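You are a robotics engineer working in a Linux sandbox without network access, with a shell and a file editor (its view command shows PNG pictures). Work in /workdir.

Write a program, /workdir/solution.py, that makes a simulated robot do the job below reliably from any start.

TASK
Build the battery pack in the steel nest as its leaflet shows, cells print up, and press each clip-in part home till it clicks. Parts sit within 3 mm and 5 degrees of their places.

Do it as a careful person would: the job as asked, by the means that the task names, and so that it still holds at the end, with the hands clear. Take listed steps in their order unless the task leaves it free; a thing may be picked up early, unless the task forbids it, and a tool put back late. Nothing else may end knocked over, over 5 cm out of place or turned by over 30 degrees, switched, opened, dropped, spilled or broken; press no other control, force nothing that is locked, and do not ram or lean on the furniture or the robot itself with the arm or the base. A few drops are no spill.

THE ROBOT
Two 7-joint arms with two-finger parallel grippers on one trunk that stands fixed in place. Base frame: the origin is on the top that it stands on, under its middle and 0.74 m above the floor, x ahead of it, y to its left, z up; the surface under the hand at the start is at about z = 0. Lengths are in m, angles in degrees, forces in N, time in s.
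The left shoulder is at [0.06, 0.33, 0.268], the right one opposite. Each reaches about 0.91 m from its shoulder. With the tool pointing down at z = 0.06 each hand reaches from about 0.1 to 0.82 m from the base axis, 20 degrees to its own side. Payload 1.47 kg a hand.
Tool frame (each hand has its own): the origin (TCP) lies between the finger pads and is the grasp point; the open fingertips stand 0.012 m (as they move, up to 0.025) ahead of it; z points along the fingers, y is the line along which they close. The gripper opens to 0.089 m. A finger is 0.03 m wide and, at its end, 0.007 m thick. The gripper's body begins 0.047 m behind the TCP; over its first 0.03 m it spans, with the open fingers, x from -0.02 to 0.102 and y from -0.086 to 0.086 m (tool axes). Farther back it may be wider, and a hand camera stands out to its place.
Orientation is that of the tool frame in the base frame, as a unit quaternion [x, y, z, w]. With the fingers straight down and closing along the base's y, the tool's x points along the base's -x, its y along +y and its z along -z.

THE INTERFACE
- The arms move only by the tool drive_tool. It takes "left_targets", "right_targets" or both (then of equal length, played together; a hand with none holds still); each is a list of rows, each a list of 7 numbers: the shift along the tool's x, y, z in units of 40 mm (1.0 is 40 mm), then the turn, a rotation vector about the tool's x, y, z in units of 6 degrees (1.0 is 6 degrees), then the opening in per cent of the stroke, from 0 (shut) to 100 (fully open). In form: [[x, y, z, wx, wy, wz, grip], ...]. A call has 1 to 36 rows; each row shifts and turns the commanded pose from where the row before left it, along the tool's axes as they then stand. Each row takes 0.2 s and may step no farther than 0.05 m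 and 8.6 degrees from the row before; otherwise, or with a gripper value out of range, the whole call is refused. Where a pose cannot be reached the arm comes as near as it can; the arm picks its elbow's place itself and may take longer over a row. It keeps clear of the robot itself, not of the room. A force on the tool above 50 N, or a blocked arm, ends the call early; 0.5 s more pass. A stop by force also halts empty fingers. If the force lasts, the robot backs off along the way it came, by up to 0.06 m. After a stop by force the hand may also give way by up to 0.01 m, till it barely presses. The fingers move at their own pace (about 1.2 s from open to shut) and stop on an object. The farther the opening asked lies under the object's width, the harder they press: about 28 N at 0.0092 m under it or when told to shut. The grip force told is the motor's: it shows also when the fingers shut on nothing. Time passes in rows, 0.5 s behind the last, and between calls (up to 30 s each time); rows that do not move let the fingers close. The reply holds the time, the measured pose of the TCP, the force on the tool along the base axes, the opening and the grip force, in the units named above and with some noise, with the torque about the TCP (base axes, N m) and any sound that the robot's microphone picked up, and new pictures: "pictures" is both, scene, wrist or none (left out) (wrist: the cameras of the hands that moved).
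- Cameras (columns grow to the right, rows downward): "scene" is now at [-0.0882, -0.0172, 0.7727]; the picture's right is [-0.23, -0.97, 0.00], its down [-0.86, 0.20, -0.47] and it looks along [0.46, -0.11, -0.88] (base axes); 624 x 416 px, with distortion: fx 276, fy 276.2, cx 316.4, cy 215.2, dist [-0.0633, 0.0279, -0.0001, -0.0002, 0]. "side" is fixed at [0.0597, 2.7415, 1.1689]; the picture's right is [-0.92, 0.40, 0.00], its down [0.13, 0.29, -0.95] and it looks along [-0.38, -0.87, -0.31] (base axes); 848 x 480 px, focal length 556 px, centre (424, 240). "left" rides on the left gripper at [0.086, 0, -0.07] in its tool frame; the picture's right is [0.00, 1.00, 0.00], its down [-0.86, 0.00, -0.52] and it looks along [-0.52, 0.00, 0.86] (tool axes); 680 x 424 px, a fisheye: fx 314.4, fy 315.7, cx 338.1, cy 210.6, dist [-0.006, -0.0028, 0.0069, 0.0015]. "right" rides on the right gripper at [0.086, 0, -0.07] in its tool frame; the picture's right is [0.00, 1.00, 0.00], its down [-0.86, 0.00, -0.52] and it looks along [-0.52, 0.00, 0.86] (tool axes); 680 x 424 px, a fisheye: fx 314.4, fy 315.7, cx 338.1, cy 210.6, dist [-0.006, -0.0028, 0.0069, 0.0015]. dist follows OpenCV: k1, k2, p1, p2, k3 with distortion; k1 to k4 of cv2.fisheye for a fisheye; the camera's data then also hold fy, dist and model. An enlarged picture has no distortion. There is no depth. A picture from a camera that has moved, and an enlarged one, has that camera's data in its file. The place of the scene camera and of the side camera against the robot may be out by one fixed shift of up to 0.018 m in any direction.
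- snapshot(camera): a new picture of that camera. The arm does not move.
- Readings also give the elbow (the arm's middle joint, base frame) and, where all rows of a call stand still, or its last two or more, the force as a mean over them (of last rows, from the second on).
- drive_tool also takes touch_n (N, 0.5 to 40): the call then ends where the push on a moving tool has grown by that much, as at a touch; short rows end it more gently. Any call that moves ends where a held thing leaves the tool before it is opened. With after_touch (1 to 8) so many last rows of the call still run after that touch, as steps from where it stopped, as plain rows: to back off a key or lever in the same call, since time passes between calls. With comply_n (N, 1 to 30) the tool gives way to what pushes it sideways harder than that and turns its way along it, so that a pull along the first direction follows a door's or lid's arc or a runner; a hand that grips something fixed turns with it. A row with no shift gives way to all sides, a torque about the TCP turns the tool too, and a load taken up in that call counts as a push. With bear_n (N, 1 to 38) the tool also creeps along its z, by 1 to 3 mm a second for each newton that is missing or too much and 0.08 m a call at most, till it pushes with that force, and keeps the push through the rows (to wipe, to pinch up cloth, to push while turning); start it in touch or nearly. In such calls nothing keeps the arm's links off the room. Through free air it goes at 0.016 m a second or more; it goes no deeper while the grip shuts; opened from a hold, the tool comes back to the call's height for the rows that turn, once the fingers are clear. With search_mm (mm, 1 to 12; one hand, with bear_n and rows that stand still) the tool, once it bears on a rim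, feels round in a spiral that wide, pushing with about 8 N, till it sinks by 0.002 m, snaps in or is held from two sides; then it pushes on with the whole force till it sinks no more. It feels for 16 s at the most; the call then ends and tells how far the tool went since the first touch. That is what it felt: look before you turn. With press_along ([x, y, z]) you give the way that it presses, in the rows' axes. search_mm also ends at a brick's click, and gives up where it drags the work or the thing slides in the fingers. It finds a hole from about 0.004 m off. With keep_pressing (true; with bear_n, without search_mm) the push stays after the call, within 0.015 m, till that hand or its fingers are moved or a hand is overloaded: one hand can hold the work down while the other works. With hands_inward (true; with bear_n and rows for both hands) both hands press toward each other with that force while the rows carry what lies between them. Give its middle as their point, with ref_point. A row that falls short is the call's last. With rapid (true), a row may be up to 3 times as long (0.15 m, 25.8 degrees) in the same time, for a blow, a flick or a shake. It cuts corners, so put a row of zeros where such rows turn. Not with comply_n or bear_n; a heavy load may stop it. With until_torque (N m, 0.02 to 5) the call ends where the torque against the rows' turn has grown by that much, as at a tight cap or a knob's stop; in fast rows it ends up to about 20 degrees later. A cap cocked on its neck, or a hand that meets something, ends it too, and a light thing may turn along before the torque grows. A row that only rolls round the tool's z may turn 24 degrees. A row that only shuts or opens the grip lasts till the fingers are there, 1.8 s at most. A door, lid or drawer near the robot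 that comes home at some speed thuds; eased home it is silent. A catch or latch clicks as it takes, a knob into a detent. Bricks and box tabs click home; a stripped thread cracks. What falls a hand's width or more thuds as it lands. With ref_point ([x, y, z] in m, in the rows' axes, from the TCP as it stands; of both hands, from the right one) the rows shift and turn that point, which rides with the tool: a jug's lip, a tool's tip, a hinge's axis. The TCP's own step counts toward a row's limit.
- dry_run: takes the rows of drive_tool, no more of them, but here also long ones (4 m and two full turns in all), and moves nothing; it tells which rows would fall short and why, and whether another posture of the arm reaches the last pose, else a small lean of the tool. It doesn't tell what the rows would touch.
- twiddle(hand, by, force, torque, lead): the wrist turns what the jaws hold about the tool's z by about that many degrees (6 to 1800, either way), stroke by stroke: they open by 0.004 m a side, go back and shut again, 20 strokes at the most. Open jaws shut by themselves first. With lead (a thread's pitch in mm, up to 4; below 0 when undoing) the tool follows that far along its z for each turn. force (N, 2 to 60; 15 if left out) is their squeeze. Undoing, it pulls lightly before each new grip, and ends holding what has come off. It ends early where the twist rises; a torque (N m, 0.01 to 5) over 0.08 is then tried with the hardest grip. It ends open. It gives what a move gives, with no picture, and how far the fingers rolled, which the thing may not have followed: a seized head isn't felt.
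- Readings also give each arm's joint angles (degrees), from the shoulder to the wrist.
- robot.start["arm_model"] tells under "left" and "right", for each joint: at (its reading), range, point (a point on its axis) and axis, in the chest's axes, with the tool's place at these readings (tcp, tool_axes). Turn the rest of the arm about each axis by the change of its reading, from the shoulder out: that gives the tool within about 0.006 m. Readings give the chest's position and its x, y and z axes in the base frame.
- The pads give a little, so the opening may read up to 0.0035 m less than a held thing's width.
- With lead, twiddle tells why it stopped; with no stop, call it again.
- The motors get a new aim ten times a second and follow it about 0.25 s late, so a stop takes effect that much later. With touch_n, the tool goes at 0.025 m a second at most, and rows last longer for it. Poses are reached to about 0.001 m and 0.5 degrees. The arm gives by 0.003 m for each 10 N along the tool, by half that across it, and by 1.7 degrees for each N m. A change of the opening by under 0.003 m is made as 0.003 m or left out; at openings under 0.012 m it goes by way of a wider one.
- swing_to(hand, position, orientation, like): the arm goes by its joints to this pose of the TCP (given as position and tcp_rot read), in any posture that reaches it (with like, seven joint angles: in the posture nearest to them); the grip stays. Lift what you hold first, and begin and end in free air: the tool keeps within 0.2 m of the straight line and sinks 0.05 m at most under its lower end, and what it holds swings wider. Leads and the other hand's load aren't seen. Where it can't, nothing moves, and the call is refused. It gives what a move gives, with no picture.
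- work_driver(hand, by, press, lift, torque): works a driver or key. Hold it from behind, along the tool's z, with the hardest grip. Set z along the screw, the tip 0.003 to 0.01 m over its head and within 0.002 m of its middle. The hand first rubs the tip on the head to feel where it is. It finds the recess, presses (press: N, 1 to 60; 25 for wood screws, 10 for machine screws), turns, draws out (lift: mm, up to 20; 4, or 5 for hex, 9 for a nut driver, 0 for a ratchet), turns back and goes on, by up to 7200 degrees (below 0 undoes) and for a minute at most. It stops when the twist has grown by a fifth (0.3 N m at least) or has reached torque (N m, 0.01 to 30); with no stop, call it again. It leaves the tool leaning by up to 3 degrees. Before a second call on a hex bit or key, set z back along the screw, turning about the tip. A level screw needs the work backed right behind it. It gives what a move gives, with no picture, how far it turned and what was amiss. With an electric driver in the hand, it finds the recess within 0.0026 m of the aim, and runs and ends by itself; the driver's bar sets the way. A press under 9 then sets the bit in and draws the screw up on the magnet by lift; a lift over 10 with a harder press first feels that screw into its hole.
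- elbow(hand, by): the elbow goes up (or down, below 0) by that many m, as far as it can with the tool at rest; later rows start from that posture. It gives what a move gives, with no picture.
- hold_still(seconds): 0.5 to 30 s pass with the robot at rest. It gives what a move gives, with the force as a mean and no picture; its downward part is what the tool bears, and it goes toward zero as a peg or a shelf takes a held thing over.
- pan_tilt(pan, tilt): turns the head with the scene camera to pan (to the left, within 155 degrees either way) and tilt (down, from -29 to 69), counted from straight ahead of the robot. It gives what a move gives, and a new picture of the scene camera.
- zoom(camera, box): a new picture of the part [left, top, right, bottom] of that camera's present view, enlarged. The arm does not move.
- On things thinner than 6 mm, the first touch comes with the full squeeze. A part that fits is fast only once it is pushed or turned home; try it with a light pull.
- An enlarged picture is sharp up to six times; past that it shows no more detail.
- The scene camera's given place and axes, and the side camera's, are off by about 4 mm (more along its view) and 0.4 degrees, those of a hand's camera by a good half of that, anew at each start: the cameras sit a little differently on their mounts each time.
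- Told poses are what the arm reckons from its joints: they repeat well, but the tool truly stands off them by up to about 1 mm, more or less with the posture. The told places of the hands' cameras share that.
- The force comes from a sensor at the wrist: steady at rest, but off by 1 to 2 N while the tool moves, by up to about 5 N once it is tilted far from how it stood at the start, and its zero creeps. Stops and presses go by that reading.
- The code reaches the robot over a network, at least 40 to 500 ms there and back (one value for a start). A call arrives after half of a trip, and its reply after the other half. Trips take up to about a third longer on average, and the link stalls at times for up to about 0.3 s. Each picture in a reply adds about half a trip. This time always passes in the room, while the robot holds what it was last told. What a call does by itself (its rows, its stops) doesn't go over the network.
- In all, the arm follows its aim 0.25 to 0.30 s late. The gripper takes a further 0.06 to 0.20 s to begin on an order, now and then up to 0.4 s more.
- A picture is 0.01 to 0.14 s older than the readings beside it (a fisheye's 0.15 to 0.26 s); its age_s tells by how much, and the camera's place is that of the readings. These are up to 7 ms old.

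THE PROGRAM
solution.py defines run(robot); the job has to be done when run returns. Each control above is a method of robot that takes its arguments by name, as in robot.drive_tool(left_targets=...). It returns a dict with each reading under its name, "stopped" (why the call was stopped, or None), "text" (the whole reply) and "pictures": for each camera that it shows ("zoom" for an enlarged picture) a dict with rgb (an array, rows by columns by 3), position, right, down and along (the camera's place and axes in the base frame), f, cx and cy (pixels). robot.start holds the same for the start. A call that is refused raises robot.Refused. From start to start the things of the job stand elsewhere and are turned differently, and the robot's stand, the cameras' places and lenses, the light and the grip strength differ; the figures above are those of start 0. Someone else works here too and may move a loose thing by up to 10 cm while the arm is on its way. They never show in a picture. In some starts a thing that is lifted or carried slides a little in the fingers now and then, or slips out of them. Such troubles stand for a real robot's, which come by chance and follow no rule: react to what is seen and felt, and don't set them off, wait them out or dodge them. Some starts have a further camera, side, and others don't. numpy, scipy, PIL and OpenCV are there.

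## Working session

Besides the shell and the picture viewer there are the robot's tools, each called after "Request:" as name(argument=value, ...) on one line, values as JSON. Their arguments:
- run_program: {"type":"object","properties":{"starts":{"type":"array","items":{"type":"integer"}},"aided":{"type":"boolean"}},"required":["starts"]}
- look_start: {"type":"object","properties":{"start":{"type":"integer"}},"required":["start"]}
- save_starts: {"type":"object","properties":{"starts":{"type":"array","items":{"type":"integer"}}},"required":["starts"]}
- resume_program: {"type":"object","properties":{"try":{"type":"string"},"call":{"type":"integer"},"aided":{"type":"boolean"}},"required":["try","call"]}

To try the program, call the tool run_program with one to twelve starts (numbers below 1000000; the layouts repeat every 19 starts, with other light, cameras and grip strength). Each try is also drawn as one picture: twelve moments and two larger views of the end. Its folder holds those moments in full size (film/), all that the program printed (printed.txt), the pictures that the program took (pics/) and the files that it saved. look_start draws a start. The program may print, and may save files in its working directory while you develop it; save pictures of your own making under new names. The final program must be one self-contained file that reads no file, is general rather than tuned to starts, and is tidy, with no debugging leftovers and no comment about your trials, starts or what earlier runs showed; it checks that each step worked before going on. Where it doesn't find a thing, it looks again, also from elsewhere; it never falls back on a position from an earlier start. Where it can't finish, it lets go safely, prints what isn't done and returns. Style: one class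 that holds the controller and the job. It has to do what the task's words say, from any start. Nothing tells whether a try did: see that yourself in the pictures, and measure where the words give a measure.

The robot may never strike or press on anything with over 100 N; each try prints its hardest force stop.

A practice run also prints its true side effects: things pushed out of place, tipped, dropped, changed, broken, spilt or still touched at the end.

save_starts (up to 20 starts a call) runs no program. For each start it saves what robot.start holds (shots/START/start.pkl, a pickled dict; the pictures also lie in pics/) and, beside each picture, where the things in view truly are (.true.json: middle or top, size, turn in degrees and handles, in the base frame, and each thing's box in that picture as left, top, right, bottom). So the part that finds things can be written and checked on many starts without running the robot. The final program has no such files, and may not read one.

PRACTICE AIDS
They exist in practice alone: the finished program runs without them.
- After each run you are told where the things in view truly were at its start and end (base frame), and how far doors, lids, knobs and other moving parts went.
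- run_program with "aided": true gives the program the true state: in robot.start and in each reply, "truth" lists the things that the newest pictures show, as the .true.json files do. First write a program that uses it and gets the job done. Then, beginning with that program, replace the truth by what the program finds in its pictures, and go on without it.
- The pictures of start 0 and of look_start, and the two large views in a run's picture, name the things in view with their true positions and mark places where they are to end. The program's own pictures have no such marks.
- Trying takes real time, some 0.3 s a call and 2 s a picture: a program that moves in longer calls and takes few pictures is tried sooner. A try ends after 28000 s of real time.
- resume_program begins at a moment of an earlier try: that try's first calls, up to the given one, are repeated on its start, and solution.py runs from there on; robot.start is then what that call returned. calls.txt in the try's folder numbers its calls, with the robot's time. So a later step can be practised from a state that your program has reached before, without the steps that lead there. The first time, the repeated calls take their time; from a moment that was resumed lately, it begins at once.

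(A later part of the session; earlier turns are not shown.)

```bash
cd /workdir/dev; cat src/70_plan.py src/80_handle.py
```

```text
    # ------------------------------------------------------------------------------- planning

    def pack(self):
        """The pose of the chassis in the nest."""
        return self.nest @ CHASSIS_IN_NEST

    def landmark(self):
        """The shape by which the next part's seat is found: the pack so far, in its own frame."""
        built = [solid for part in self.parts if part.home for solid in placed(DRAWINGS[part.kind], part.seat)]
        return shape_of(built or placed(DRAWINGS["nest"], inv(CHASSIS_IN_NEST)))

    def seats(self, part):
        """The goals that put the part into the pack."""
        landmark = self.landmark()
        return [Record(poses=seat[None], costs=0, landmark=landmark, origin=self.pack(), short=2.5 if part.kind == "fuse" else 0)
                for seat in twins(SHAPES[part.kind], self.pack() @ part.seat, SYMMETRIES.get(part.kind, ())) if seat[2, 2] > 0]

    def stands(self, part, hand, lying):
        """The goal that sets the part down on a free spot of the kit board, lying like this but turned any way round."""
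        shape = SHAPES[part.kind]
        spots = carry(self.nest, lattice(spaced(-250, 250, 12), spaced(-60, 190, 12), [0]))
        room = sum(self.relief(margin + shape.size / 2, without=part)(spots) < spots[:, 2] + 1 for margin in (5, 15, 25, 40))
        footprint = spots[:, None] + shape.size / 2 * lattice([-1, 1], [-1, 1], [0])
        on_board = self.relief(0, without=part)(footprint).min(1) > spots[:, 2] - 1
        dislike = 0.6 * (4 - room) + ((norm(spots - self.column(hand), axis=1) - 380) / 170) ** 2 + 30 * ((room == 0) | ~on_board)
        chosen = []
        for k in np.argsort(dislike):
            if len(chosen) < 3 and all(norm(spots[k] - spots[other]) > 60 for other in chosen):
                chosen.append(k)
        turns = np.array([pose(turn=yaw * Z) @ pose(turn=lying[:3, :3]) @ pose(-shape.middle) for yaw in range(0, 360, 30)])
        corners = carry(turns[0], shape.corners)
        poses = np.concatenate([shifted(turns, spots[k] - corners[:, 2].min() * Z) for k in chosen])
        wobble = np.ptp(corners[:, 2]) / np.min(np.abs(lying[2, :3]) * 1000 + shape.high - shape.low) / 3
        return Record(poses=poses, costs=np.repeat(dislike[chosen], len(turns)) + wobble + EXTRA_MOVE, landmark=None, short=0)

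    def stages(self, part, hand, turns_left):
        """The goals that set the part down so many quarter turns from upright. The fuse can stand only in its holder."""
        if part.kind == "fuse" and turns_left == 0:
            origin = self.nest @ FUSE_IN_HOLDER
            return [Record(poses=seat[None], costs=EXTRA_MOVE, landmark=FUSE_HOLDER, origin=origin, short=2.5)
                    for seat in twins(SHAPES["fuse"], origin, [Z])]
        return [self.stands(part, hand, lying) for lying in RESTING[part.kind][::40]
                if np.abs(lying[2, :3]).max() > 0.99 and turns_to_go(lying) == turns_left]

    def tightness(self, part, tools, widths, margin=1):
        """How tight the fingers' ends are at each of the tool poses; infinite where they don't fit."""
        near, far = self.relief(margin, without=part), self.relief(3.5, without=part)
        lean = angle_between(tools[:, :3, 2], -Z)
        cost = np.full(len(tools), np.inf)
        for width, use in batches(np.where(lean < 76 - 4 * margin, widths, np.inf)):
            points = carry(tools[use], sweep_points(width, width + 2 * SIDE_ROOM))
            room, wide = ((points[..., 2] - under(points)).min(1) for under in (near, far))
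            cost[use] = np.where(room < LEAST_ROOM, np.inf, 0.5 * (wide < 0) + 0.15 * np.exp(-room / 1.5) + (lean[use] / 62) ** 2 + (lean[use] / 66) ** 6)
        return cost

    def awkwardness(self, part, hand, tools, widths):
        """The arm's posture at each of the tool poses, and how awkward it is for the arm and the hand's body."""
        cost, joints = np.full(len(tools), np.inf), np.zeros((len(tools), 7))
        grounds = self.relief(4, without=part), self.relief(14, without=part), self.relief(5, without=part, outskirts=True)
        for width, use in batches(widths):
            points = carry(tools[use], np.vstack([HAND_BODY_POINTS, wire_points(finger_solids(width + 2 * SIDE_ROOM)[6:], 8)]))
            near, far, outside = ((points[..., 2] - under(points)).min(1) for under in grounds)
            leeway = self.leeway(hand, carry(tools[use], hand_points(width + 2 * SIDE_ROOM)))
            cost[use] = np.where((near < 3) | (leeway < 3), np.inf, np.exp(-near / 8) + 0.7 * (far < 0) + 3 * (outside < 0) + 5 * np.exp(-leeway / 14))
        use = np.flatnonzero(np.isfinite(cost))
        if len(use):
            joints[use], strain = self.postures(hand, tools[use])
            cost[use] += 0.6 * strain
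        return joints, cost

    def reaches(self, part, hand, poses, tools, widths):
        """The postures and their awkwardness for each of the grips on the part at each of the poses."""
        joints, cost = self.awkwardness(part, hand, (poses @ tools[:, None]).reshape(-1, 4, 4), np.repeat(widths, len(poses)))
        return joints.reshape(len(tools), len(poses), 7), cost.reshape(len(tools), len(poses))

    def crowding(self, hand, tools):
        """A rough cost for how near to the robot itself the hand comes at each of the tool poses, rolled the better way."""
        outline = np.concatenate([body.corners for body in HAND_BODY])
        leeway = np.max([self.leeway(hand, carry(tools @ roll, outline)) for roll in ROLLS], axis=0)
        return 5 * np.exp(-np.maximum(leeway, -10) / 14)

    def plans(self, part, grips, lyings, hand, goals):
        """The grips with which the hand can bring the part to one of the goals, with the cost from each of the poses."""
        taking = grips.costs + self.tightness(part, lyings[0] @ grips.tools, grips.widths)
        taking += (angle_between(lyings[0, 2, :3], grips.tools[:, :3, 1]) / 30 - 3) ** 2
        usable, found = np.flatnonzero(np.isfinite(taking)), []
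        crowding = self.crowding(hand, lyings[0] @ grips.tools[usable])
        for goal in goals:
            placing = shifted(goal.poses[np.argmin(goal.costs)], goal.short * Z) @ grips.tools[usable]
            cost = taking[usable] + self.tightness(part, placing, grips.widths[usable])
            order = np.argsort(cost + crowding)[:np.isfinite(cost).sum()]
            order = order[np.sort(np.unique(grips.families[usable[order]], return_index=True)[1])]
            count, enough = 24 if goal.landmark else 10, len(found) + 4
            for first in range(0, min(len(order), 4 * count), count):
                if len(found) < enough:
                    chosen = order[first:first + count]
                    found += self.tried_grips(part, hand, lyings, goal, grips, usable[chosen], cost[chosen])
        return found

    def tried_grips(self, part, hand, lyings, goal, grips, chosen, cost):
        """The plans that the arm can carry out with the chosen grips, each rolled either way."""
        tools = np.concatenate([grips.tools[chosen] @ roll for roll in ROLLS])
        widths, cost = np.tile(grips.widths[chosen], 2), np.tile(cost, 2)
        joints, before = self.reaches(part, hand, lyings, tools, widths)
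        use, found = np.flatnonzero(np.isfinite(before).any(1)), []
        for k, ends, after in zip(use, *self.reaches(part, hand, goal.poses, tools[use], widths[use])):
            costs = cost[k] + before[k] + np.min(after + goal.costs + np.abs(ends - joints[k][:, None]).max(2) / 250, axis=1)
            if np.isfinite(costs).any():
                found.append(Record(hand=hand, grasp=lyings[0] @ tools[k], grip=tools[k], width=widths[k], joints=joints[k, 0],
                                    rough=grips.rough, goal=goal, costs=costs))
        return found

    def can_take(self, plan):
        """Whether the arm can get to the plan's grasp. The robot is asked if that lies close to its own body."""
        opening = plan.width + 2 * SIDE_ROOM
        if plan.hand != self.working or self.leeway(plan.hand, carry(plan.grasp, hand_points(opening))) > 35:
            return True
        self.set_opening(plan.hand, opening)
        return "no clear posture" not in self.rehearse(plan.hand, [plan.grasp])

    def best_plan(self, part):
        """The best way to bring the part nearer to its seat: straight there, or turned toward upright, or first into the open."""
        shape, grips = SHAPES[part.kind], grips_on(part.kind)
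        goals = {hand: self.seats(part) + self.stages(part, hand, turns_to_go(part.pose) - 1) for hand in HANDS}
        found = []

        def cost(plan):
            return plan.costs[0] + sum(3 * np.exp(-norm(turn_between(plan.grasp, other)) / 25) for other in part.failed)

        def keep_best(plans):
            ranked = sorted((plan for plan in plans if np.isfinite(cost(plan))), key=cost)
            found.extend(itertools.islice(filter(self.can_take, ranked), 1))
        for hand in HANDS:
            if all(cost(plan) > 8 for plan in found):
                keep_best(self.plans(part, grips, part.pose[None], hand, goals[hand]))
        for hand in HANDS:
            if all(cost(plan) > 11 and (not plan.rough or cost(plan) > 22) for plan in found):
                clearing = self.stands(part, hand, part.pose)
                flat = np.array([levelled(shape, lying) for lying in clearing.poses])
                onward = [plan.costs for other in HANDS for plan in self.plans(part, grips, flat, other, goals[other])]
                clearing.costs = clearing.costs + np.min([np.full(len(flat), 25.0), *onward], axis=0)
                clearing.short = 8
                keep_best(self.plans(part, pinches_on(shape, part.pose), part.pose[None], hand, [clearing]))
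        return min(found, key=cost, default=None)

    # ------------------------------------------------------------------------- handling parts

    def feel(self, hand, goal, force=3.0, step=1.5):
        """Moves gently toward the goal till something is in the way. Gives how far short of the goal that is."""
        way = unit((goal - self.aim[hand])[:3, 3])
        self.drive(hand, [goal], step, touch_n=force)
        return max(0, (goal - self.tool(hand))[:3, 3] @ way - RECOIL) if self.reading["stopped"] else 0

    def close_up(self, hand, shape, where):
        return self.photo(hand, carry(where, shape.middle[None])[0], shape.size / 2 + 12)

    def holding(self):
        """Whether something keeps the working hand's fingers from closing as far as they were told to."""
        hand = self.working
        return self.reading[hand + "_grasp_force"] > 2 and self.gap(hand) > self.opening[hand] + 0.5

    def pick(self, part, plan):
        """Takes the part as planned and lifts it. False if it isn't in the hand then."""
        hand, shape, grasp = plan.hand, SHAPES[part.kind], plan.grasp
        up = unit(Z - grasp[2, 1] * grasp[:3, 1])
        lift = up * max(30, np.ptp(carry(part.pose, shape.corners)[:, 2]) + 14)
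        if not self.take_over(hand):
            return False
        self.set_opening(hand, plan.width + 2 * SIDE_ROOM)
        if not self.travel(hand, shifted(grasp, lift), plan.joints, [grasp]):
            return False
        upright = np.abs(part.pose[2, :3])
        match = self.fit(shape, part.pose, [self.close_up(hand, shape, part.pose)], self.scenery(without=part), 4,
                         np.r_[3 - 2 * upright, 0.3 + 3 * upright], FIXED)
        if match.edges < 0.55 or apart(shape, match.pose, part.pose) > 6:
            return False
        grasp = match.pose @ inv(part.pose) @ grasp
        tips = carry(plan.grasp, wire_points(fingertips(self.opening[hand]), 4))
        room = np.min(tips[:, 2] - self.relief(0, without=part)(tips)) / up[2]
        self.drive(hand, [shifted(grasp, lift * 0.6)])
        clear = self.feel(hand, shifted(grasp, 4 * up)) < 1
        beyond = room + 2 if room < 3 else 0
        short = self.feel(hand, shifted(grasp, -beyond * up), 2.5, 0.6) if clear else np.inf
        if short > beyond + 2.5:
            self.drive(hand, [shifted(grasp, lift)])
            return False
        if self.reading["stopped"]:
            grasp = shifted(grasp, (short - beyond + (room if beyond else LEAST_ROOM)) * up)
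        self.drive(hand, [grasp])
        self.set_opening(hand, max(0, plan.width - SQUEEZE - 2 * (part.kind in SOFT)))
        while plan.rough and self.opening[hand] > 0 and self.reading[hand + "_grasp_force"] < (3 if part.kind in SOFT else 9):
            self.set_opening(hand, max(0, self.opening[hand] - 4))
        if not self.holding() or self.gap(hand) > plan.width + 3:
            self.set_opening(hand, plan.width + 2 * SIDE_ROOM)
            self.drive(hand, [shifted(grasp, lift)], 10)
            return False
        self.load = Record(hand=hand, part=part, pose=inv(plan.grip), width=plan.width, plan=plan)
        self.drive(hand, [shifted(grasp, lift)], 8)
        return True

    def measure_load(self):
        """Finds how the part lies in the hand, also if it has slid or turned there. False if that doesn't show."""
        load, shape = self.load, SHAPES[self.load.part.kind]
        if load.plan.rough:
            return self.holding()
        view = self.close_up(load.hand, shape, self.tool(load.hand) @ load.pose)
        closing = np.abs(load.pose[1, :3])
        if load.part.kind in SOFT:
            squashed = np.diag([*(1 - np.round(closing) * (1 - self.gap(load.hand) / load.width)), 1])
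            shape = shape_of(placed(shape.solids, pose(shape.middle) @ squashed @ pose(-shape.middle)))

        def best_of(slides, play):
            pivot, slack = pose((0, 0, finger_reach(load.width) - 5)), np.r_[play - (play - 0.4) * closing, 0.7 + 4 * play * closing]
            starts = [view.tool @ pivot @ pose((x, 0, z), pitch * Y) @ inv(pivot) @ load.pose for x, z, pitch in slides]
            return max((self.fit(shape, start, [view], [], 3, slack, FIXED) for start in starts),
                       key=lambda match: match.evidence + 0.3 * match.colour - 0.003 * match.strain)
        match = best_of([(0, 0, 0)], 1.0)
        if match.edges < 0.85 or match.strain > 3:
            match = best_of([(0, 0, 0), (-2.5, 0, 0), (2.5, 0, 0), (0, 0, -7), (0, 0, 7)], 1.5)
        if match.edges < 0.72:
            match = best_of(lattice((-6, 0, 6), (-6, 0, 6), (-30, -15, 0, 15, 30)), 3.0)
        if match.edges > 0.55:
            load.pose = inv(view.tool) @ match.pose
        return match.edges > 0.55 and self.holding()

    def load_solids(self):
        return placed(DRAWINGS[self.load.part.kind], self.load.pose) if self.load else []

    def over(self, hand, target):
        """The tool's pose straight above the target at which the fingers and their load clear all round there."""
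        points = carry(target, wire_points(fingertips(self.opening[hand]) + self.load_solids(), 8))
        return shifted(target, max(10, 10 + np.max(self.relief(45)(points) - points[:, 2])) * Z)

    def sight(self, target, joints, goal):
        """Takes the load to where the camera sees the goal's landmark well on the way to the target. Gives the landmark's pose."""
        hand, shape = self.load.hand, goal.landmark
        above, lens = self.over(hand, target), self.robot.start["pictures"][hand]
        screens = finger_solids(self.gap(hand)) + HAND_BODY[:1] + self.load_solids()

        def worth(tool):
            view = Record(rgb=lens["rgb"], f=lens["f"], centre=np.array([lens["cx"], lens["cy"]]),
                          camera=tool @ self.mount[hand], tool=tool, screens=screens)
            facing = outline_seen(shape.edges, carry(inv(goal.origin), view.camera[None, :3, 3])[0])[1]
            shown = self.in_sight(shape, goal.origin, view, self.screens(view, []), shape.edges.points)
            return np.sqrt(np.mean(shown & facing)) - norm((tool - above)[:3, 3]) / 400
        sideways = unit(target[:3, 1] * [1, 1, 0])
        for tool in sorted((shifted(above, by * sideways + abs(by) / 3 * Z) for by in (0, -55, 55)), key=worth, reverse=True):
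            if self.holding() and self.travel(hand, tool, joints, [above, target]):
                view = self.close_up(hand, shape, goal.origin)
                view.screens = screens
                match = self.fit(shape, goal.origin, [view], [], 5, (4, 4, 1.5, 0.15, 0.15, 1.5), FIXED)
                if match.edges > 0.5:
                    return match.pose
        return None

    def insert(self, target, slack, force):
        """Lowers the load to the target, feeling round for the way in if it lands on a rim. False if it finds none."""
        hand = self.load.hand
        self.drive(hand, [self.over(hand, target)], 15)
        for offset in PROBES:
            aimed = shifted(target, self.nest[:3, :3] @ offset)
            self.drive(hand, [shifted(aimed, (self.aim[hand] - aimed)[2, 3] * Z)])
            clicks = self.clicks
            short = self.feel(hand, shifted(aimed, -1.5 * Z), force, 1.2) - 1.5
            if self.clicks > clicks or short < slack and self.holding():
                return True
            if not self.holding():
                return False
            self.drive(hand, [shifted(aimed, (short + 2.5) * Z)])
        self.drive(hand, [self.over(hand, target)], 8)
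        return False

    def ways_to(self, goals):
        """The goals' poses that the load can be brought to as it lies in the hand now, the best first."""
        hand, part, ways = self.load.hand, self.load.part, []
        for goal in goals:
            tools, widths = goal.poses @ inv(self.load.pose), np.full(len(goal.poses), self.load.width)
            joints, cost = self.awkwardness(part, hand, tools, widths)
            cost += self.tightness(part, shifted(tools, (goal.short + (1.5 if goal.landmark else 3)) * Z), widths, margin=0)
            cost += goal.costs + np.abs(joints - self.joints(hand)).max(1) / 250
            ways += [Record(goal=goal, pose=goal.poses[k], tool=tools[k], joints=joints[k], cost=cost[k])
                     for k in np.flatnonzero(np.isfinite(cost))]
        return sorted(ways, key=lambda way: way.cost)

    def bring(self, goals):
        """Takes the load to the best of the goals and lets go of it there. False if it is still in the hand, or lost."""
        hand, part, unreached = self.load.hand, self.load.part, 0
        for _ in range(3):
            ways = self.ways_to(goals)[unreached:] if self.holding() else []
            if not ways:
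                break
            way, slack, shift = ways[0], 8 + ways[0].goal.short, np.eye(4)
            if way.goal.landmark:
                origin = self.sight(way.tool, way.joints, way.goal)
                if origin is None:
                    unreached += 1
                    continue
                slack, shift = SLACK.get(part.kind, 1.5), origin @ inv(way.goal.origin)
            elif not self.travel(hand, self.over(hand, way.tool), way.joints, [way.tool]):
                unreached += 1
                continue
            before = self.load.pose
            if not self.measure_load():
                break
            if apart(SHAPES[part.kind], before, self.load.pose) < 2 and self.insert(shift @ way.pose @ inv(self.load.pose), slack, SETTING_FORCE.get(part.kind, 4) if way.goal.landmark else 4):
                self.let_go()
                return True
        return False

    def let_go(self):
        """Opens the fingers and draws them up and away."""
        hand, part, width = self.load.hand, self.load.part, self.load.width
        part.pose = self.tool(hand) @ self.load.pose
        self.load = None
        self.set_opening(hand, width + 2 * SIDE_ROOM)
        here = self.aim[hand]
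        self.drive(hand, [shifted(here, (self.over(hand, here) - here)[2, 3] * unit(Z - here[2, 1] * here[:3, 1]))], 8)

    def put_away(self):
        """Frees the hand: sets the load down on the kit board, or else where it was taken from, or notes that it is lost."""
        hand, part, plan = self.load.hand, self.load.part, self.load.plan
        goals = [Record(**{**vars(goal), "costs": goal.costs + 3 * turns}) for turns in range(3) for goal in self.stages(part, hand, turns)]
        if self.bring(goals):
            return
        if self.holding():
            self.travel(hand, shifted(self.over(hand, plan.grasp), 15 * Z), plan.joints)
        if self.holding():
            self.feel(hand, shifted(self.aim[hand], -self.aim[hand][2, 3] * Z))
            self.let_go()
        else:
            part.last_seen = carry(self.tool(hand) @ self.load.pose, SHAPES[part.kind].middle[None])[0] * [1, 1, 0] + 13 * Z
            part.pose, self.load = None, None
            self.drive(hand, [self.over(hand, self.aim[hand])], 8)

    def move(self, part, plan):
        """Carries the plan out. The hand is empty afterwards, whether that worked or not."""
        if not (self.pick(part, plan) and self.measure_load() and self.bring([plan.goal])):
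            part.failed.append(plan.grasp)
        if self.load:
            self.put_away()

    def press(self, part):
        """Sets the shut fingertips on top of the part and presses it home."""
        shape = SHAPES[part.kind]
        summit = shape.corners[shape.corners[:, 2] > shape.high[2] - 0.5]
        spot = self.pack() @ part.seat @ pose((*(summit.min(0) + summit.max(0))[:2] / 2, shape.high[2]))
        tools = np.array([spot @ pose(turn=yaw * Z) @ POINTING_DOWN @ pose((x, 0, -finger_reach(0)))
                          for yaw in range(0, 360, 90) for x in (-9, -6, 0, 6, 9)])
        points = carry(tools, wire_points(fingertips(0), 3))
        tight = sum(weight * ((points[..., 2] - self.relief(margin, without=part)(points)).min(1) < 1)
                    for margin, weight in ((1.5, 100), (3.5, 3)))
        for hand in self.hands():
            joints, cost = self.awkwardness(part, hand, tools, np.zeros(len(tools)))
            cost += tight + norm((tools - spot)[:, :2, 3], axis=1) / 4 + np.abs(joints - self.joints(hand)).max(1) / 250
            for k in np.argsort(cost)[:min(3, np.sum(cost < 100))]:
                if not self.take_over(hand):
                    break
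                self.set_opening(hand, 0)
                if self.travel(hand, self.over(hand, tools[k]), joints[k], [shifted(tools[k], -15 * Z)]):
                    self.push(hand, tools[k], SLACK[part.kind] + 4)
                    return

    def push(self, hand, target, slack):
        """Pushes down onto the target, harder and harder, till something clicks.

        The arm gives under the load, sideways too, so it is steered to keep the push straight.
        """
        above, unloaded, clicks = self.aim[hand], self.force(hand), self.clicks
        if self.feel(hand, shifted(target, -2 * Z)) < slack + 2:
            contact = self.aim[hand]
            for _ in range(16):
                force = self.force(hand) - unloaded
                if self.clicks > clicks or force[2] > HARDEST_PUSH - 1:
                    break
                step = GIVE * force + 0.7 * (contact - self.tool(hand))[:3, 3]
                step[2] = -GIVE[2] * min(7, HARDEST_PUSH - force[2])
                goal = shifted(self.aim[hand], step)
                self.call("drive_tool", **{hand + "_targets": self.rows(hand, [goal] * 3, 1, 8)})
                self.aim[hand] = self.tool(hand) if self.reading["stopped"] else goal
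                if self.reading["stopped"]:
                    break
            self.drive(hand, [shifted(contact, ((self.tool(hand) - contact)[2, 3] + 1) * Z)], 4)
        self.drive(hand, [above], 8)
```

```bash
cd /workdir/dev; cat src/90_job.py; cat harness.py; cat lg.sh; cat mkx.sh; cat t_fuse.py
```

```text
    # -------------------------------------------------------------------------------- the job

    def off_seat(self, part):
        """How far each of the part's corners is from its place."""
        shape, seat = SHAPES[part.kind], self.pack() @ part.seat
        offs = [carry(twin, shape.corners) - carry(seat, shape.corners) for twin in twins(shape, part.pose, SYMMETRIES.get(part.kind, ()))]
        return min(offs, key=norm)

    def in_seat(self, part, allowance=0):
        """Whether the part lies in its seat; a clip-in part may still have to be pressed."""
        if part.pose is None:
            return False
        off = self.off_seat(part)
        return norm(off[:, :2], axis=1).max() < 2.8 + allowance and off[:, 2].max() < 1.3 * SLACK.get(part.kind, 2.2) + allowance

    def inspect(self, part):
        """Measures the part in the pack against the nest, from two sides. It has no pose afterwards if it isn't there."""
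        shape, seat, views = SHAPES[part.kind], self.pack() @ part.seat, []
        middle = carry(seat, shape.middle[None])[0]
        for _ in range(2):
            views += filter(None, [self.look_at(middle, max(70, shape.size / 2 + 25), 230, 35, views)])
        part.pose, part.last_seen = None, middle
        if views:
            pack = [body for other in self.parts if other.home or other is part
                    for body in placed(DRAWINGS[other.kind], self.pack() @ other.seat)]
            views = self.fit(SHAPES["nest"], self.nest, views, pack, 4, FIXED, MOUNT_PLAY).views
            matches = [self.fit(shape, shifted(seat, rise * Z), views, self.scenery(), 2.5, (1.5, 1.5, 2, 3, 3, 3), FIXED)
                       for rise in (0, 2, 4, 7)]
            match = max(matches, key=lambda match: match.evidence)
            if match.edges > 0.55 and match.colour > 0.45:
                part.pose = match.pose

    def secure(self, part, clicks):
        """Presses the part if it stands in its socket and hasn't clicked since the given count. True if it is home then."""
        if part.clips and self.clicks == clicks and self.in_seat(part):
            self.press(part)
            self.inspect(part)
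        if part.clips:
            part.home = self.clicks > clicks or self.in_seat(part) and self.off_seat(part)[:, 2].mean() < 0.6
        else:
            part.home = self.in_seat(part)
        if part.home:
            part.pose = self.pack() @ part.seat
        return part.home

    def install(self, part):
        """Brings the part into its seat, by way of other places if need be, and makes sure that it is home."""
        for _ in range(12):
            if not self.locate(part) or self.secure(part, self.clicks):
                break
            if part.pose is not None:
                plan, clicks = self.best_plan(part), self.clicks
                if plan is None:
                    break
                self.move(part, plan)
                if self.in_seat(part, allowance=2):
                    self.inspect(part)
                    if self.secure(part, clicks):
                        break
        return part.home

    def build(self):
        if not self.find_kit():
            return
        for part in self.parts:
            if part.kind == "tab bridge":
                part.mistaken.append((self.nest @ BLOCK_IN_HOLDER)[:3, 3])
        for part in self.survey(self.parts):
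            self.locate(part)
        for part in self.parts:
            if not self.install(part):
                return

    def run(self):
        """Does the job and leaves the hands empty and clear, however far it got."""
        try:
            self.build()
        except self.robot.Refused as refusal:
            print("The robot refused a move:", refusal)
        if self.load:
            self.put_away()
        if self.working:
            self.park(self.working)
        left = [part.kind for part in self.parts if not part.home]
        print("Not done: " + ", ".join(left) if left else "The pack is built.")


def run(robot):
    PackBuilder(robot).run()


# ======================= development harness =======================
import time as _time, pickle as _pickle, traceback as _tb, sys as _sys
np.set_printoptions(suppress=True, linewidth=220, precision=1)
_LOG = open("log.txt", "w")
_S = Record(depth=0, calls=0, truth={}, t0=_time.time(), fits=[], n=0, b=None, gap=0)
def _log(*a):
    print("  " * _S.depth, *a, sep="", file=_LOG, flush=True)
class _Robot:
    def __init__(self, robot):
        self._r, self.start, self.Refused = robot, robot.start, robot.Refused
    def __getattr__(self, name):
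        def call(**kw):
            _S.calls += 1
            try: r = getattr(self._r, name)(**kw)
            except self.Refused as e:
                _log(f"#{_S.calls} {name} REFUSED {e}"); raise
            for t in (r.get("truth") or {}).get("things", []) if isinstance(r.get("truth"), dict) else (r.get("truth") or []):
                _S.truth.setdefault(t["name"], []).append((_S.calls, t))
            if name in ("drive_tool", "swing_to"):
                h = _S.b.working or "right"
                opts = {k: v for k, v in kw.items() if "targets" not in k and name == "drive_tool"}
                extra = [l for l in r["text"].split("\n") if any(w in l.lower() for w in ("sound", "click", "thud", "crack", "heard"))]
                up = [_sys._getframe(k).f_code.co_name for k in (2, 3)]
                if opts and (r["stopped"] or opts.get("touch_n") != 3) or r["stopped"] or up == ["set_opening", "pick"] and r[h+'_opening'] * 1000 < _S.gap - 1 or up[0] == "push" or extra:
                    _log(f"#{_S.calls} {name[:5]} {opts} p{1000*np.array(r[h+'_position'])} F{np.array(r[h+'_wrist_force'])} gap{1000*r[h+'_opening']:.1f} g{r[h+'_grasp_force']:.0f} {'TOUCH' if 'changed by as much' in (r['stopped'] or '') else (r['stopped'] or '')[:170]} {extra or ''}")
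                _S.gap = 1000 * r[h + '_opening']
            if name == "dry_run" and "fall short" in r["text"]:
                _log(f"#{_S.calls} dry: {r['text'].partition('(')[2][:70]!r}")
            return r
        return call
def _pose(T):
    b = _S.b
    if T is None: return "None"
    R = inv(b.nest) @ T if b.nest is not None else T
    return f"{R[:3,3]}r{Rotation.from_matrix(R[:3,:3]).as_rotvec(degrees=True)}"
def _short(x):
    if isinstance(x, Record):
        if hasattr(x, "kind"): return x.kind
        if hasattr(x, "edges") and hasattr(x, "pose"): return f"e{x.edges:.2f} c{x.colour:.2f} ev{x.evidence:.2f} st{x.strain:.0f} {_pose(x.pose)}" + (f" mk{x.marked:.1f}" if hasattr(x, "marked") else "")
        if hasattr(x, "grasp"): return f"{x.hand} {'rough' if x.rough else 'stand' if not x.goal.landmark else 'holder' if x.goal.landmark is FUSE_HOLDER else 'SEAT'} cost{x.costs[0]:.1f} w{x.width:.1f} lean{angle_between(x.grasp[:3,2],-Z):.0f}/{angle_between((x.goal.poses[0]@x.grip)[:3,2],-Z):.0f} tip{carry(x.grip,np.array([[0,0,finger_reach(x.width)]]))[0]}"
        return "."
    if isinstance(x, np.ndarray) and x.shape == (4, 4): return f"{x[:3,3]}r{Rotation.from_matrix(x[:3,:3]).as_rotvec(degrees=True)}"
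    if isinstance(x, (float, np.floating)): return f"{x:.2f}"
    if isinstance(x, (list, tuple)): return "[" + ",".join(_short(y) for y in x[:10]) + "]"
    if isinstance(x, np.ndarray): return "."
    return str(x)
def _wrap(name, enter=True, args=1):
    f = getattr(PackBuilder, name)
    def g(self, *a, **k):
        head = f"{name}({','.join(_short(x) for x in a[:args])})"
        if enter and name not in ("sight", "measure_load", "insert"): _log(f"{head} @{_S.calls} t{_time.time()-_S.t0:.0f}")
        _S.depth += enter
        try: r = f(self, *a, **k)
        finally: _S.depth -= enter
        if name in ("locate", "examine", "spot"): tail = " " + _pose(a[0].pose)
        elif name == "measure_load": tail = " " + _short(self.load.pose)
        elif name == "inspect": tail = " " + (_short(inv(self.pack() @ a[0].seat) @ a[0].pose) + " off" + f"{norm(self.off_seat(a[0])[:, :2], axis=1).max():.1f},{self.off_seat(a[0])[:, 2].max():.1f}" if a[0].pose is not None else "LOST")
        else: tail = ""
        if name in ("sight", "measure_load", "pick", "bring", "insert") and r is not None and r is not False and name != "measure_load": return r
        if (name != "travel" or not r) and not (name == "feel" and not r) and name not in ("press", "put_away"): _log(f"{'<' + name if enter else head} -> {_short(r)}{tail}")
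        return r
    setattr(PackBuilder, name, g)
for _n in ("find_kit", "survey", "locate", "pick", "bring", "insert", "press", "inspect", "install", "sight", "measure_load", "put_away"): _wrap(_n)
for _n in ("spot", "best_plan", "feel", "travel", "park"): _wrap(_n, False)
_fit, _identify, _install = PackBuilder.fit, PackBuilder.identify, PackBuilder.install
def _overlay(b, shape, match, others, tag):
    ims = []
    for v in match.views[:3]:
        tr = b.trace(shape, match.pose, v, b.in_sight(shape, match.pose, v, b.screens(v, others), shape.edges.points), shape.size / 300)
        im = np.ascontiguousarray((255 * (v.rgb / 255.) ** 0.8).astype(np.uint8))
        sc = 400 / im.shape[0]; im = cv2.resize(im, None, fx=sc, fy=sc, interpolation=cv2.INTER_AREA)
        if tr:
            for q, s in zip((tr.at + .5) * sc - .5, np.max(tr.strengths * np.exp(-0.5 * (tr.offsets / 1.3) ** 2), 1)):
                cv2.circle(im, (int(q[0] * 16), int(q[1] * 16)), 12, (0, 255, 255) if s > 0.25 else (255, 0, 255), -1, cv2.LINE_AA, 4)
        ims.append(im[:400])
    _S.n += 1
    if ims: cv2.imwrite(f"o{_S.n:03d}_{tag}.jpg", np.hstack(ims)[..., ::-1])
    return f"o{_S.n:03d}"
def _fit2(self, shape, start, views, others, *a, **k):
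    m = _fit(self, shape, start, views, others, *a, **k)
    caller = _sys._getframe(1).f_code.co_name
    if caller == "<listcomp>": caller = _sys._getframe(2).f_code.co_name
    up = _sys._getframe(2).f_code.co_name
    if caller == "inspect" and a[0] < 3 and start[2, 3] - self.nest[2, 3] - 15 - next(p for p in self.parts if not p.home).seat[2, 3] > 1.5: pass
    elif caller not in ("tried", "<genexpr>") or caller == "<genexpr>" and np.allclose(start, views[0].tool @ self.load.pose) and a[1].max() < 5:
        _log(f"fit {caller} {_overlay(self, shape, m, others, caller.strip('<>'))} {_short(m)} d{(m.pose-start)[:3,3]}")
    return m
def _identify2(self, part, views, *a):
    m = _identify(self, part, views, *a)
    if len(views) > 1: _log(f"identify {_overlay(self, SHAPES[part.kind], m, self.scenery(without=part), 'id')} {_short(m)}")
    return m
def _install2(self, part):
    state = {k: v for k, v in vars(self).items() if k not in ("robot", "reading")}
    _pickle.dump((state, _S.calls), open(f"state{[p is part for p in self.parts].index(True)}.pkl", "wb"))
    return _install(self, part)
_drive = PackBuilder.drive
def _drive2(self, hand, ways, *a, **k):
    before = self.aim[hand]
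    r = _drive(self, hand, ways, *a, **k)
    if _VERBOSE and self.load:
        _log(f"DRV#{_S.calls} from{before[:3,3]} to{ways[-1][:3,3]} err{(self.tool(hand)-ways[-1])[:3,3]} rot{turn_between(ways[-1],self.tool(hand))} n{self.agreed[hand]} F{self.force(hand)}")
    return r
PackBuilder.drive = _drive2
_photo = PackBuilder.photo
def _photo2(self, *a):
    v = _photo(self, *a)
    if _KEEP: _pickle.dump((_S.calls, v), open(f"v{_S.calls:04d}.pkl", "wb"))
    return v
PackBuilder.fit, PackBuilder.identify, PackBuilder.install, PackBuilder.photo = _fit2, _identify2, _install2, _photo2
def run(robot):
    wrapped = _Robot(robot)
    if _RESUME: wrapped.start = _pickle.load(open(_RESUME.rsplit("/", 1)[0] + "/start.pkl", "rb"))
    _pickle.dump(dict(wrapped.start), open("start.pkl", "wb"))
    b = _S.b = PackBuilder(wrapped)
    try:
        if _RESUME:
            state, _S.calls = _pickle.load(open(_RESUME, "rb"))
            vars(b).update(state); b.reading = robot.start
            for p, q in zip(b.parts, PackBuilder(wrapped).parts): vars(p).update({k: v for k, v in vars(q).items() if k not in vars(p) or k == "seat"})
            for p in b.parts:
                if p.home: p.pose = b.pack() @ p.seat
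            first = _S.calls
            for part in b.parts:
                if not part.home and not b.install(part): print("Not done", part.kind); break
                if _ONE and part.home and _S.calls > first: break
            b.park(b.working)
        else:
            b.run()
    except Exception:
        _log(_tb.format_exc()); print(_tb.format_exc()[-700:])
    _pickle.dump(_S.truth, open("truth.pkl", "wb"))
    print(f"calls {_S.calls} real {_time.time()-_S.t0:.0f}s home {sum(p.home for p in b.parts)}")
#!/bin/bash
# lg.sh rundir from-pattern [maxchars]
sed -n "/$2/,\$p" /workdir/runs/$1*/log.txt | grep -v "<locate\|fit inspect.*\] *d\[ *-\?0\. \+-\?0\. \+-\?0\.\]\|fit <genexpr> o[0-9]* e0.[89]\|<install\|^ *locate(\|^ *bring(" | sed -e 's/^ *//' -e "s/drive {'touch_n': \([0-9.]*\)}/t\1/" -e "s/drive {'bear_n': \([0-9.]*\)}/b\1/" -e 's/  */ /g' -e 's/\[ /[/g' -e 's/ \]/]/g' | grep -v "^feel(right) -> 0$" | cut -c1-200 | head -c ${3:-6000}
#!/bin/bash
# mkx.sh template variantfile
cd /workdir/dev; python mk.py plain; python - "$1" "$2" <<'PY'
import sys
t=open(sys.argv[1]).read().replace('    VARIANT\n',''.join('    '+l for l in open(sys.argv[2])))
open('/workdir/solution.py','a').write(t);compile(open('/workdir/solution.py').read(),'s','exec')
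PY

import pickle
def run(robot):
    np.set_printoptions(suppress=True, precision=1, linewidth=200)
    class R: pass
    r=R(); r.start=pickle.load(open('/workdir/runs/022_start59/start.pkl','rb')); r.Refused=robot.Refused
    for n in ('drive_tool','zoom','hold_still','dry_run'): setattr(r,n,getattr(robot,n))
    b=PackBuilder(r); state,_=pickle.load(open('/workdir/runs/022_start59/state7.pkl','rb')); vars(b).update(state); b.reading=robot.start
    h='right'; b.aim[h]=b.tool(h); b.opening[h]=14; ims=[]
    def show(tag):
        lens=r.start['pictures'][h]
        seen=carry(inv(b.tool(h)@b.mount[h]),carry(b.pack(),np.array([[39,0,30.]])))[0]
        m=[lens['cx'],lens['cy']]+lens['f']*np.radians(angle_between(seen,Z))*unit(seen[:2])
        b.call('hold_still',seconds=0.5)
        z=robot.zoom(camera=h,box=[m[0]-55,m[1]-55,m[0]+55,m[1]+55])
        im=cv2.resize(z['pictures']['zoom']['rgb'],(330,330));cv2.putText(im,tag,(3,14),0,0.5,(255,0,0),1);ims.append(im)
        tr=z.get('truth'); tr=tr.get('things',[]) if isinstance(tr,dict) else tr or []
        print(tag,b.tool(h)[:3,3],b.force(h),b.gap(h),[{k:v for k,v in t.items() if k not in('box','name','size')} for t in tr if t['name']=='fuse'])
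    VARIANT
    while len(ims)%4: ims.append(ims[0]*0)
    cv2.imwrite('exp.png',np.vstack([np.hstack(ims[k:k+4]) for k in range(0,len(ims),4)])[...,::-1])
```

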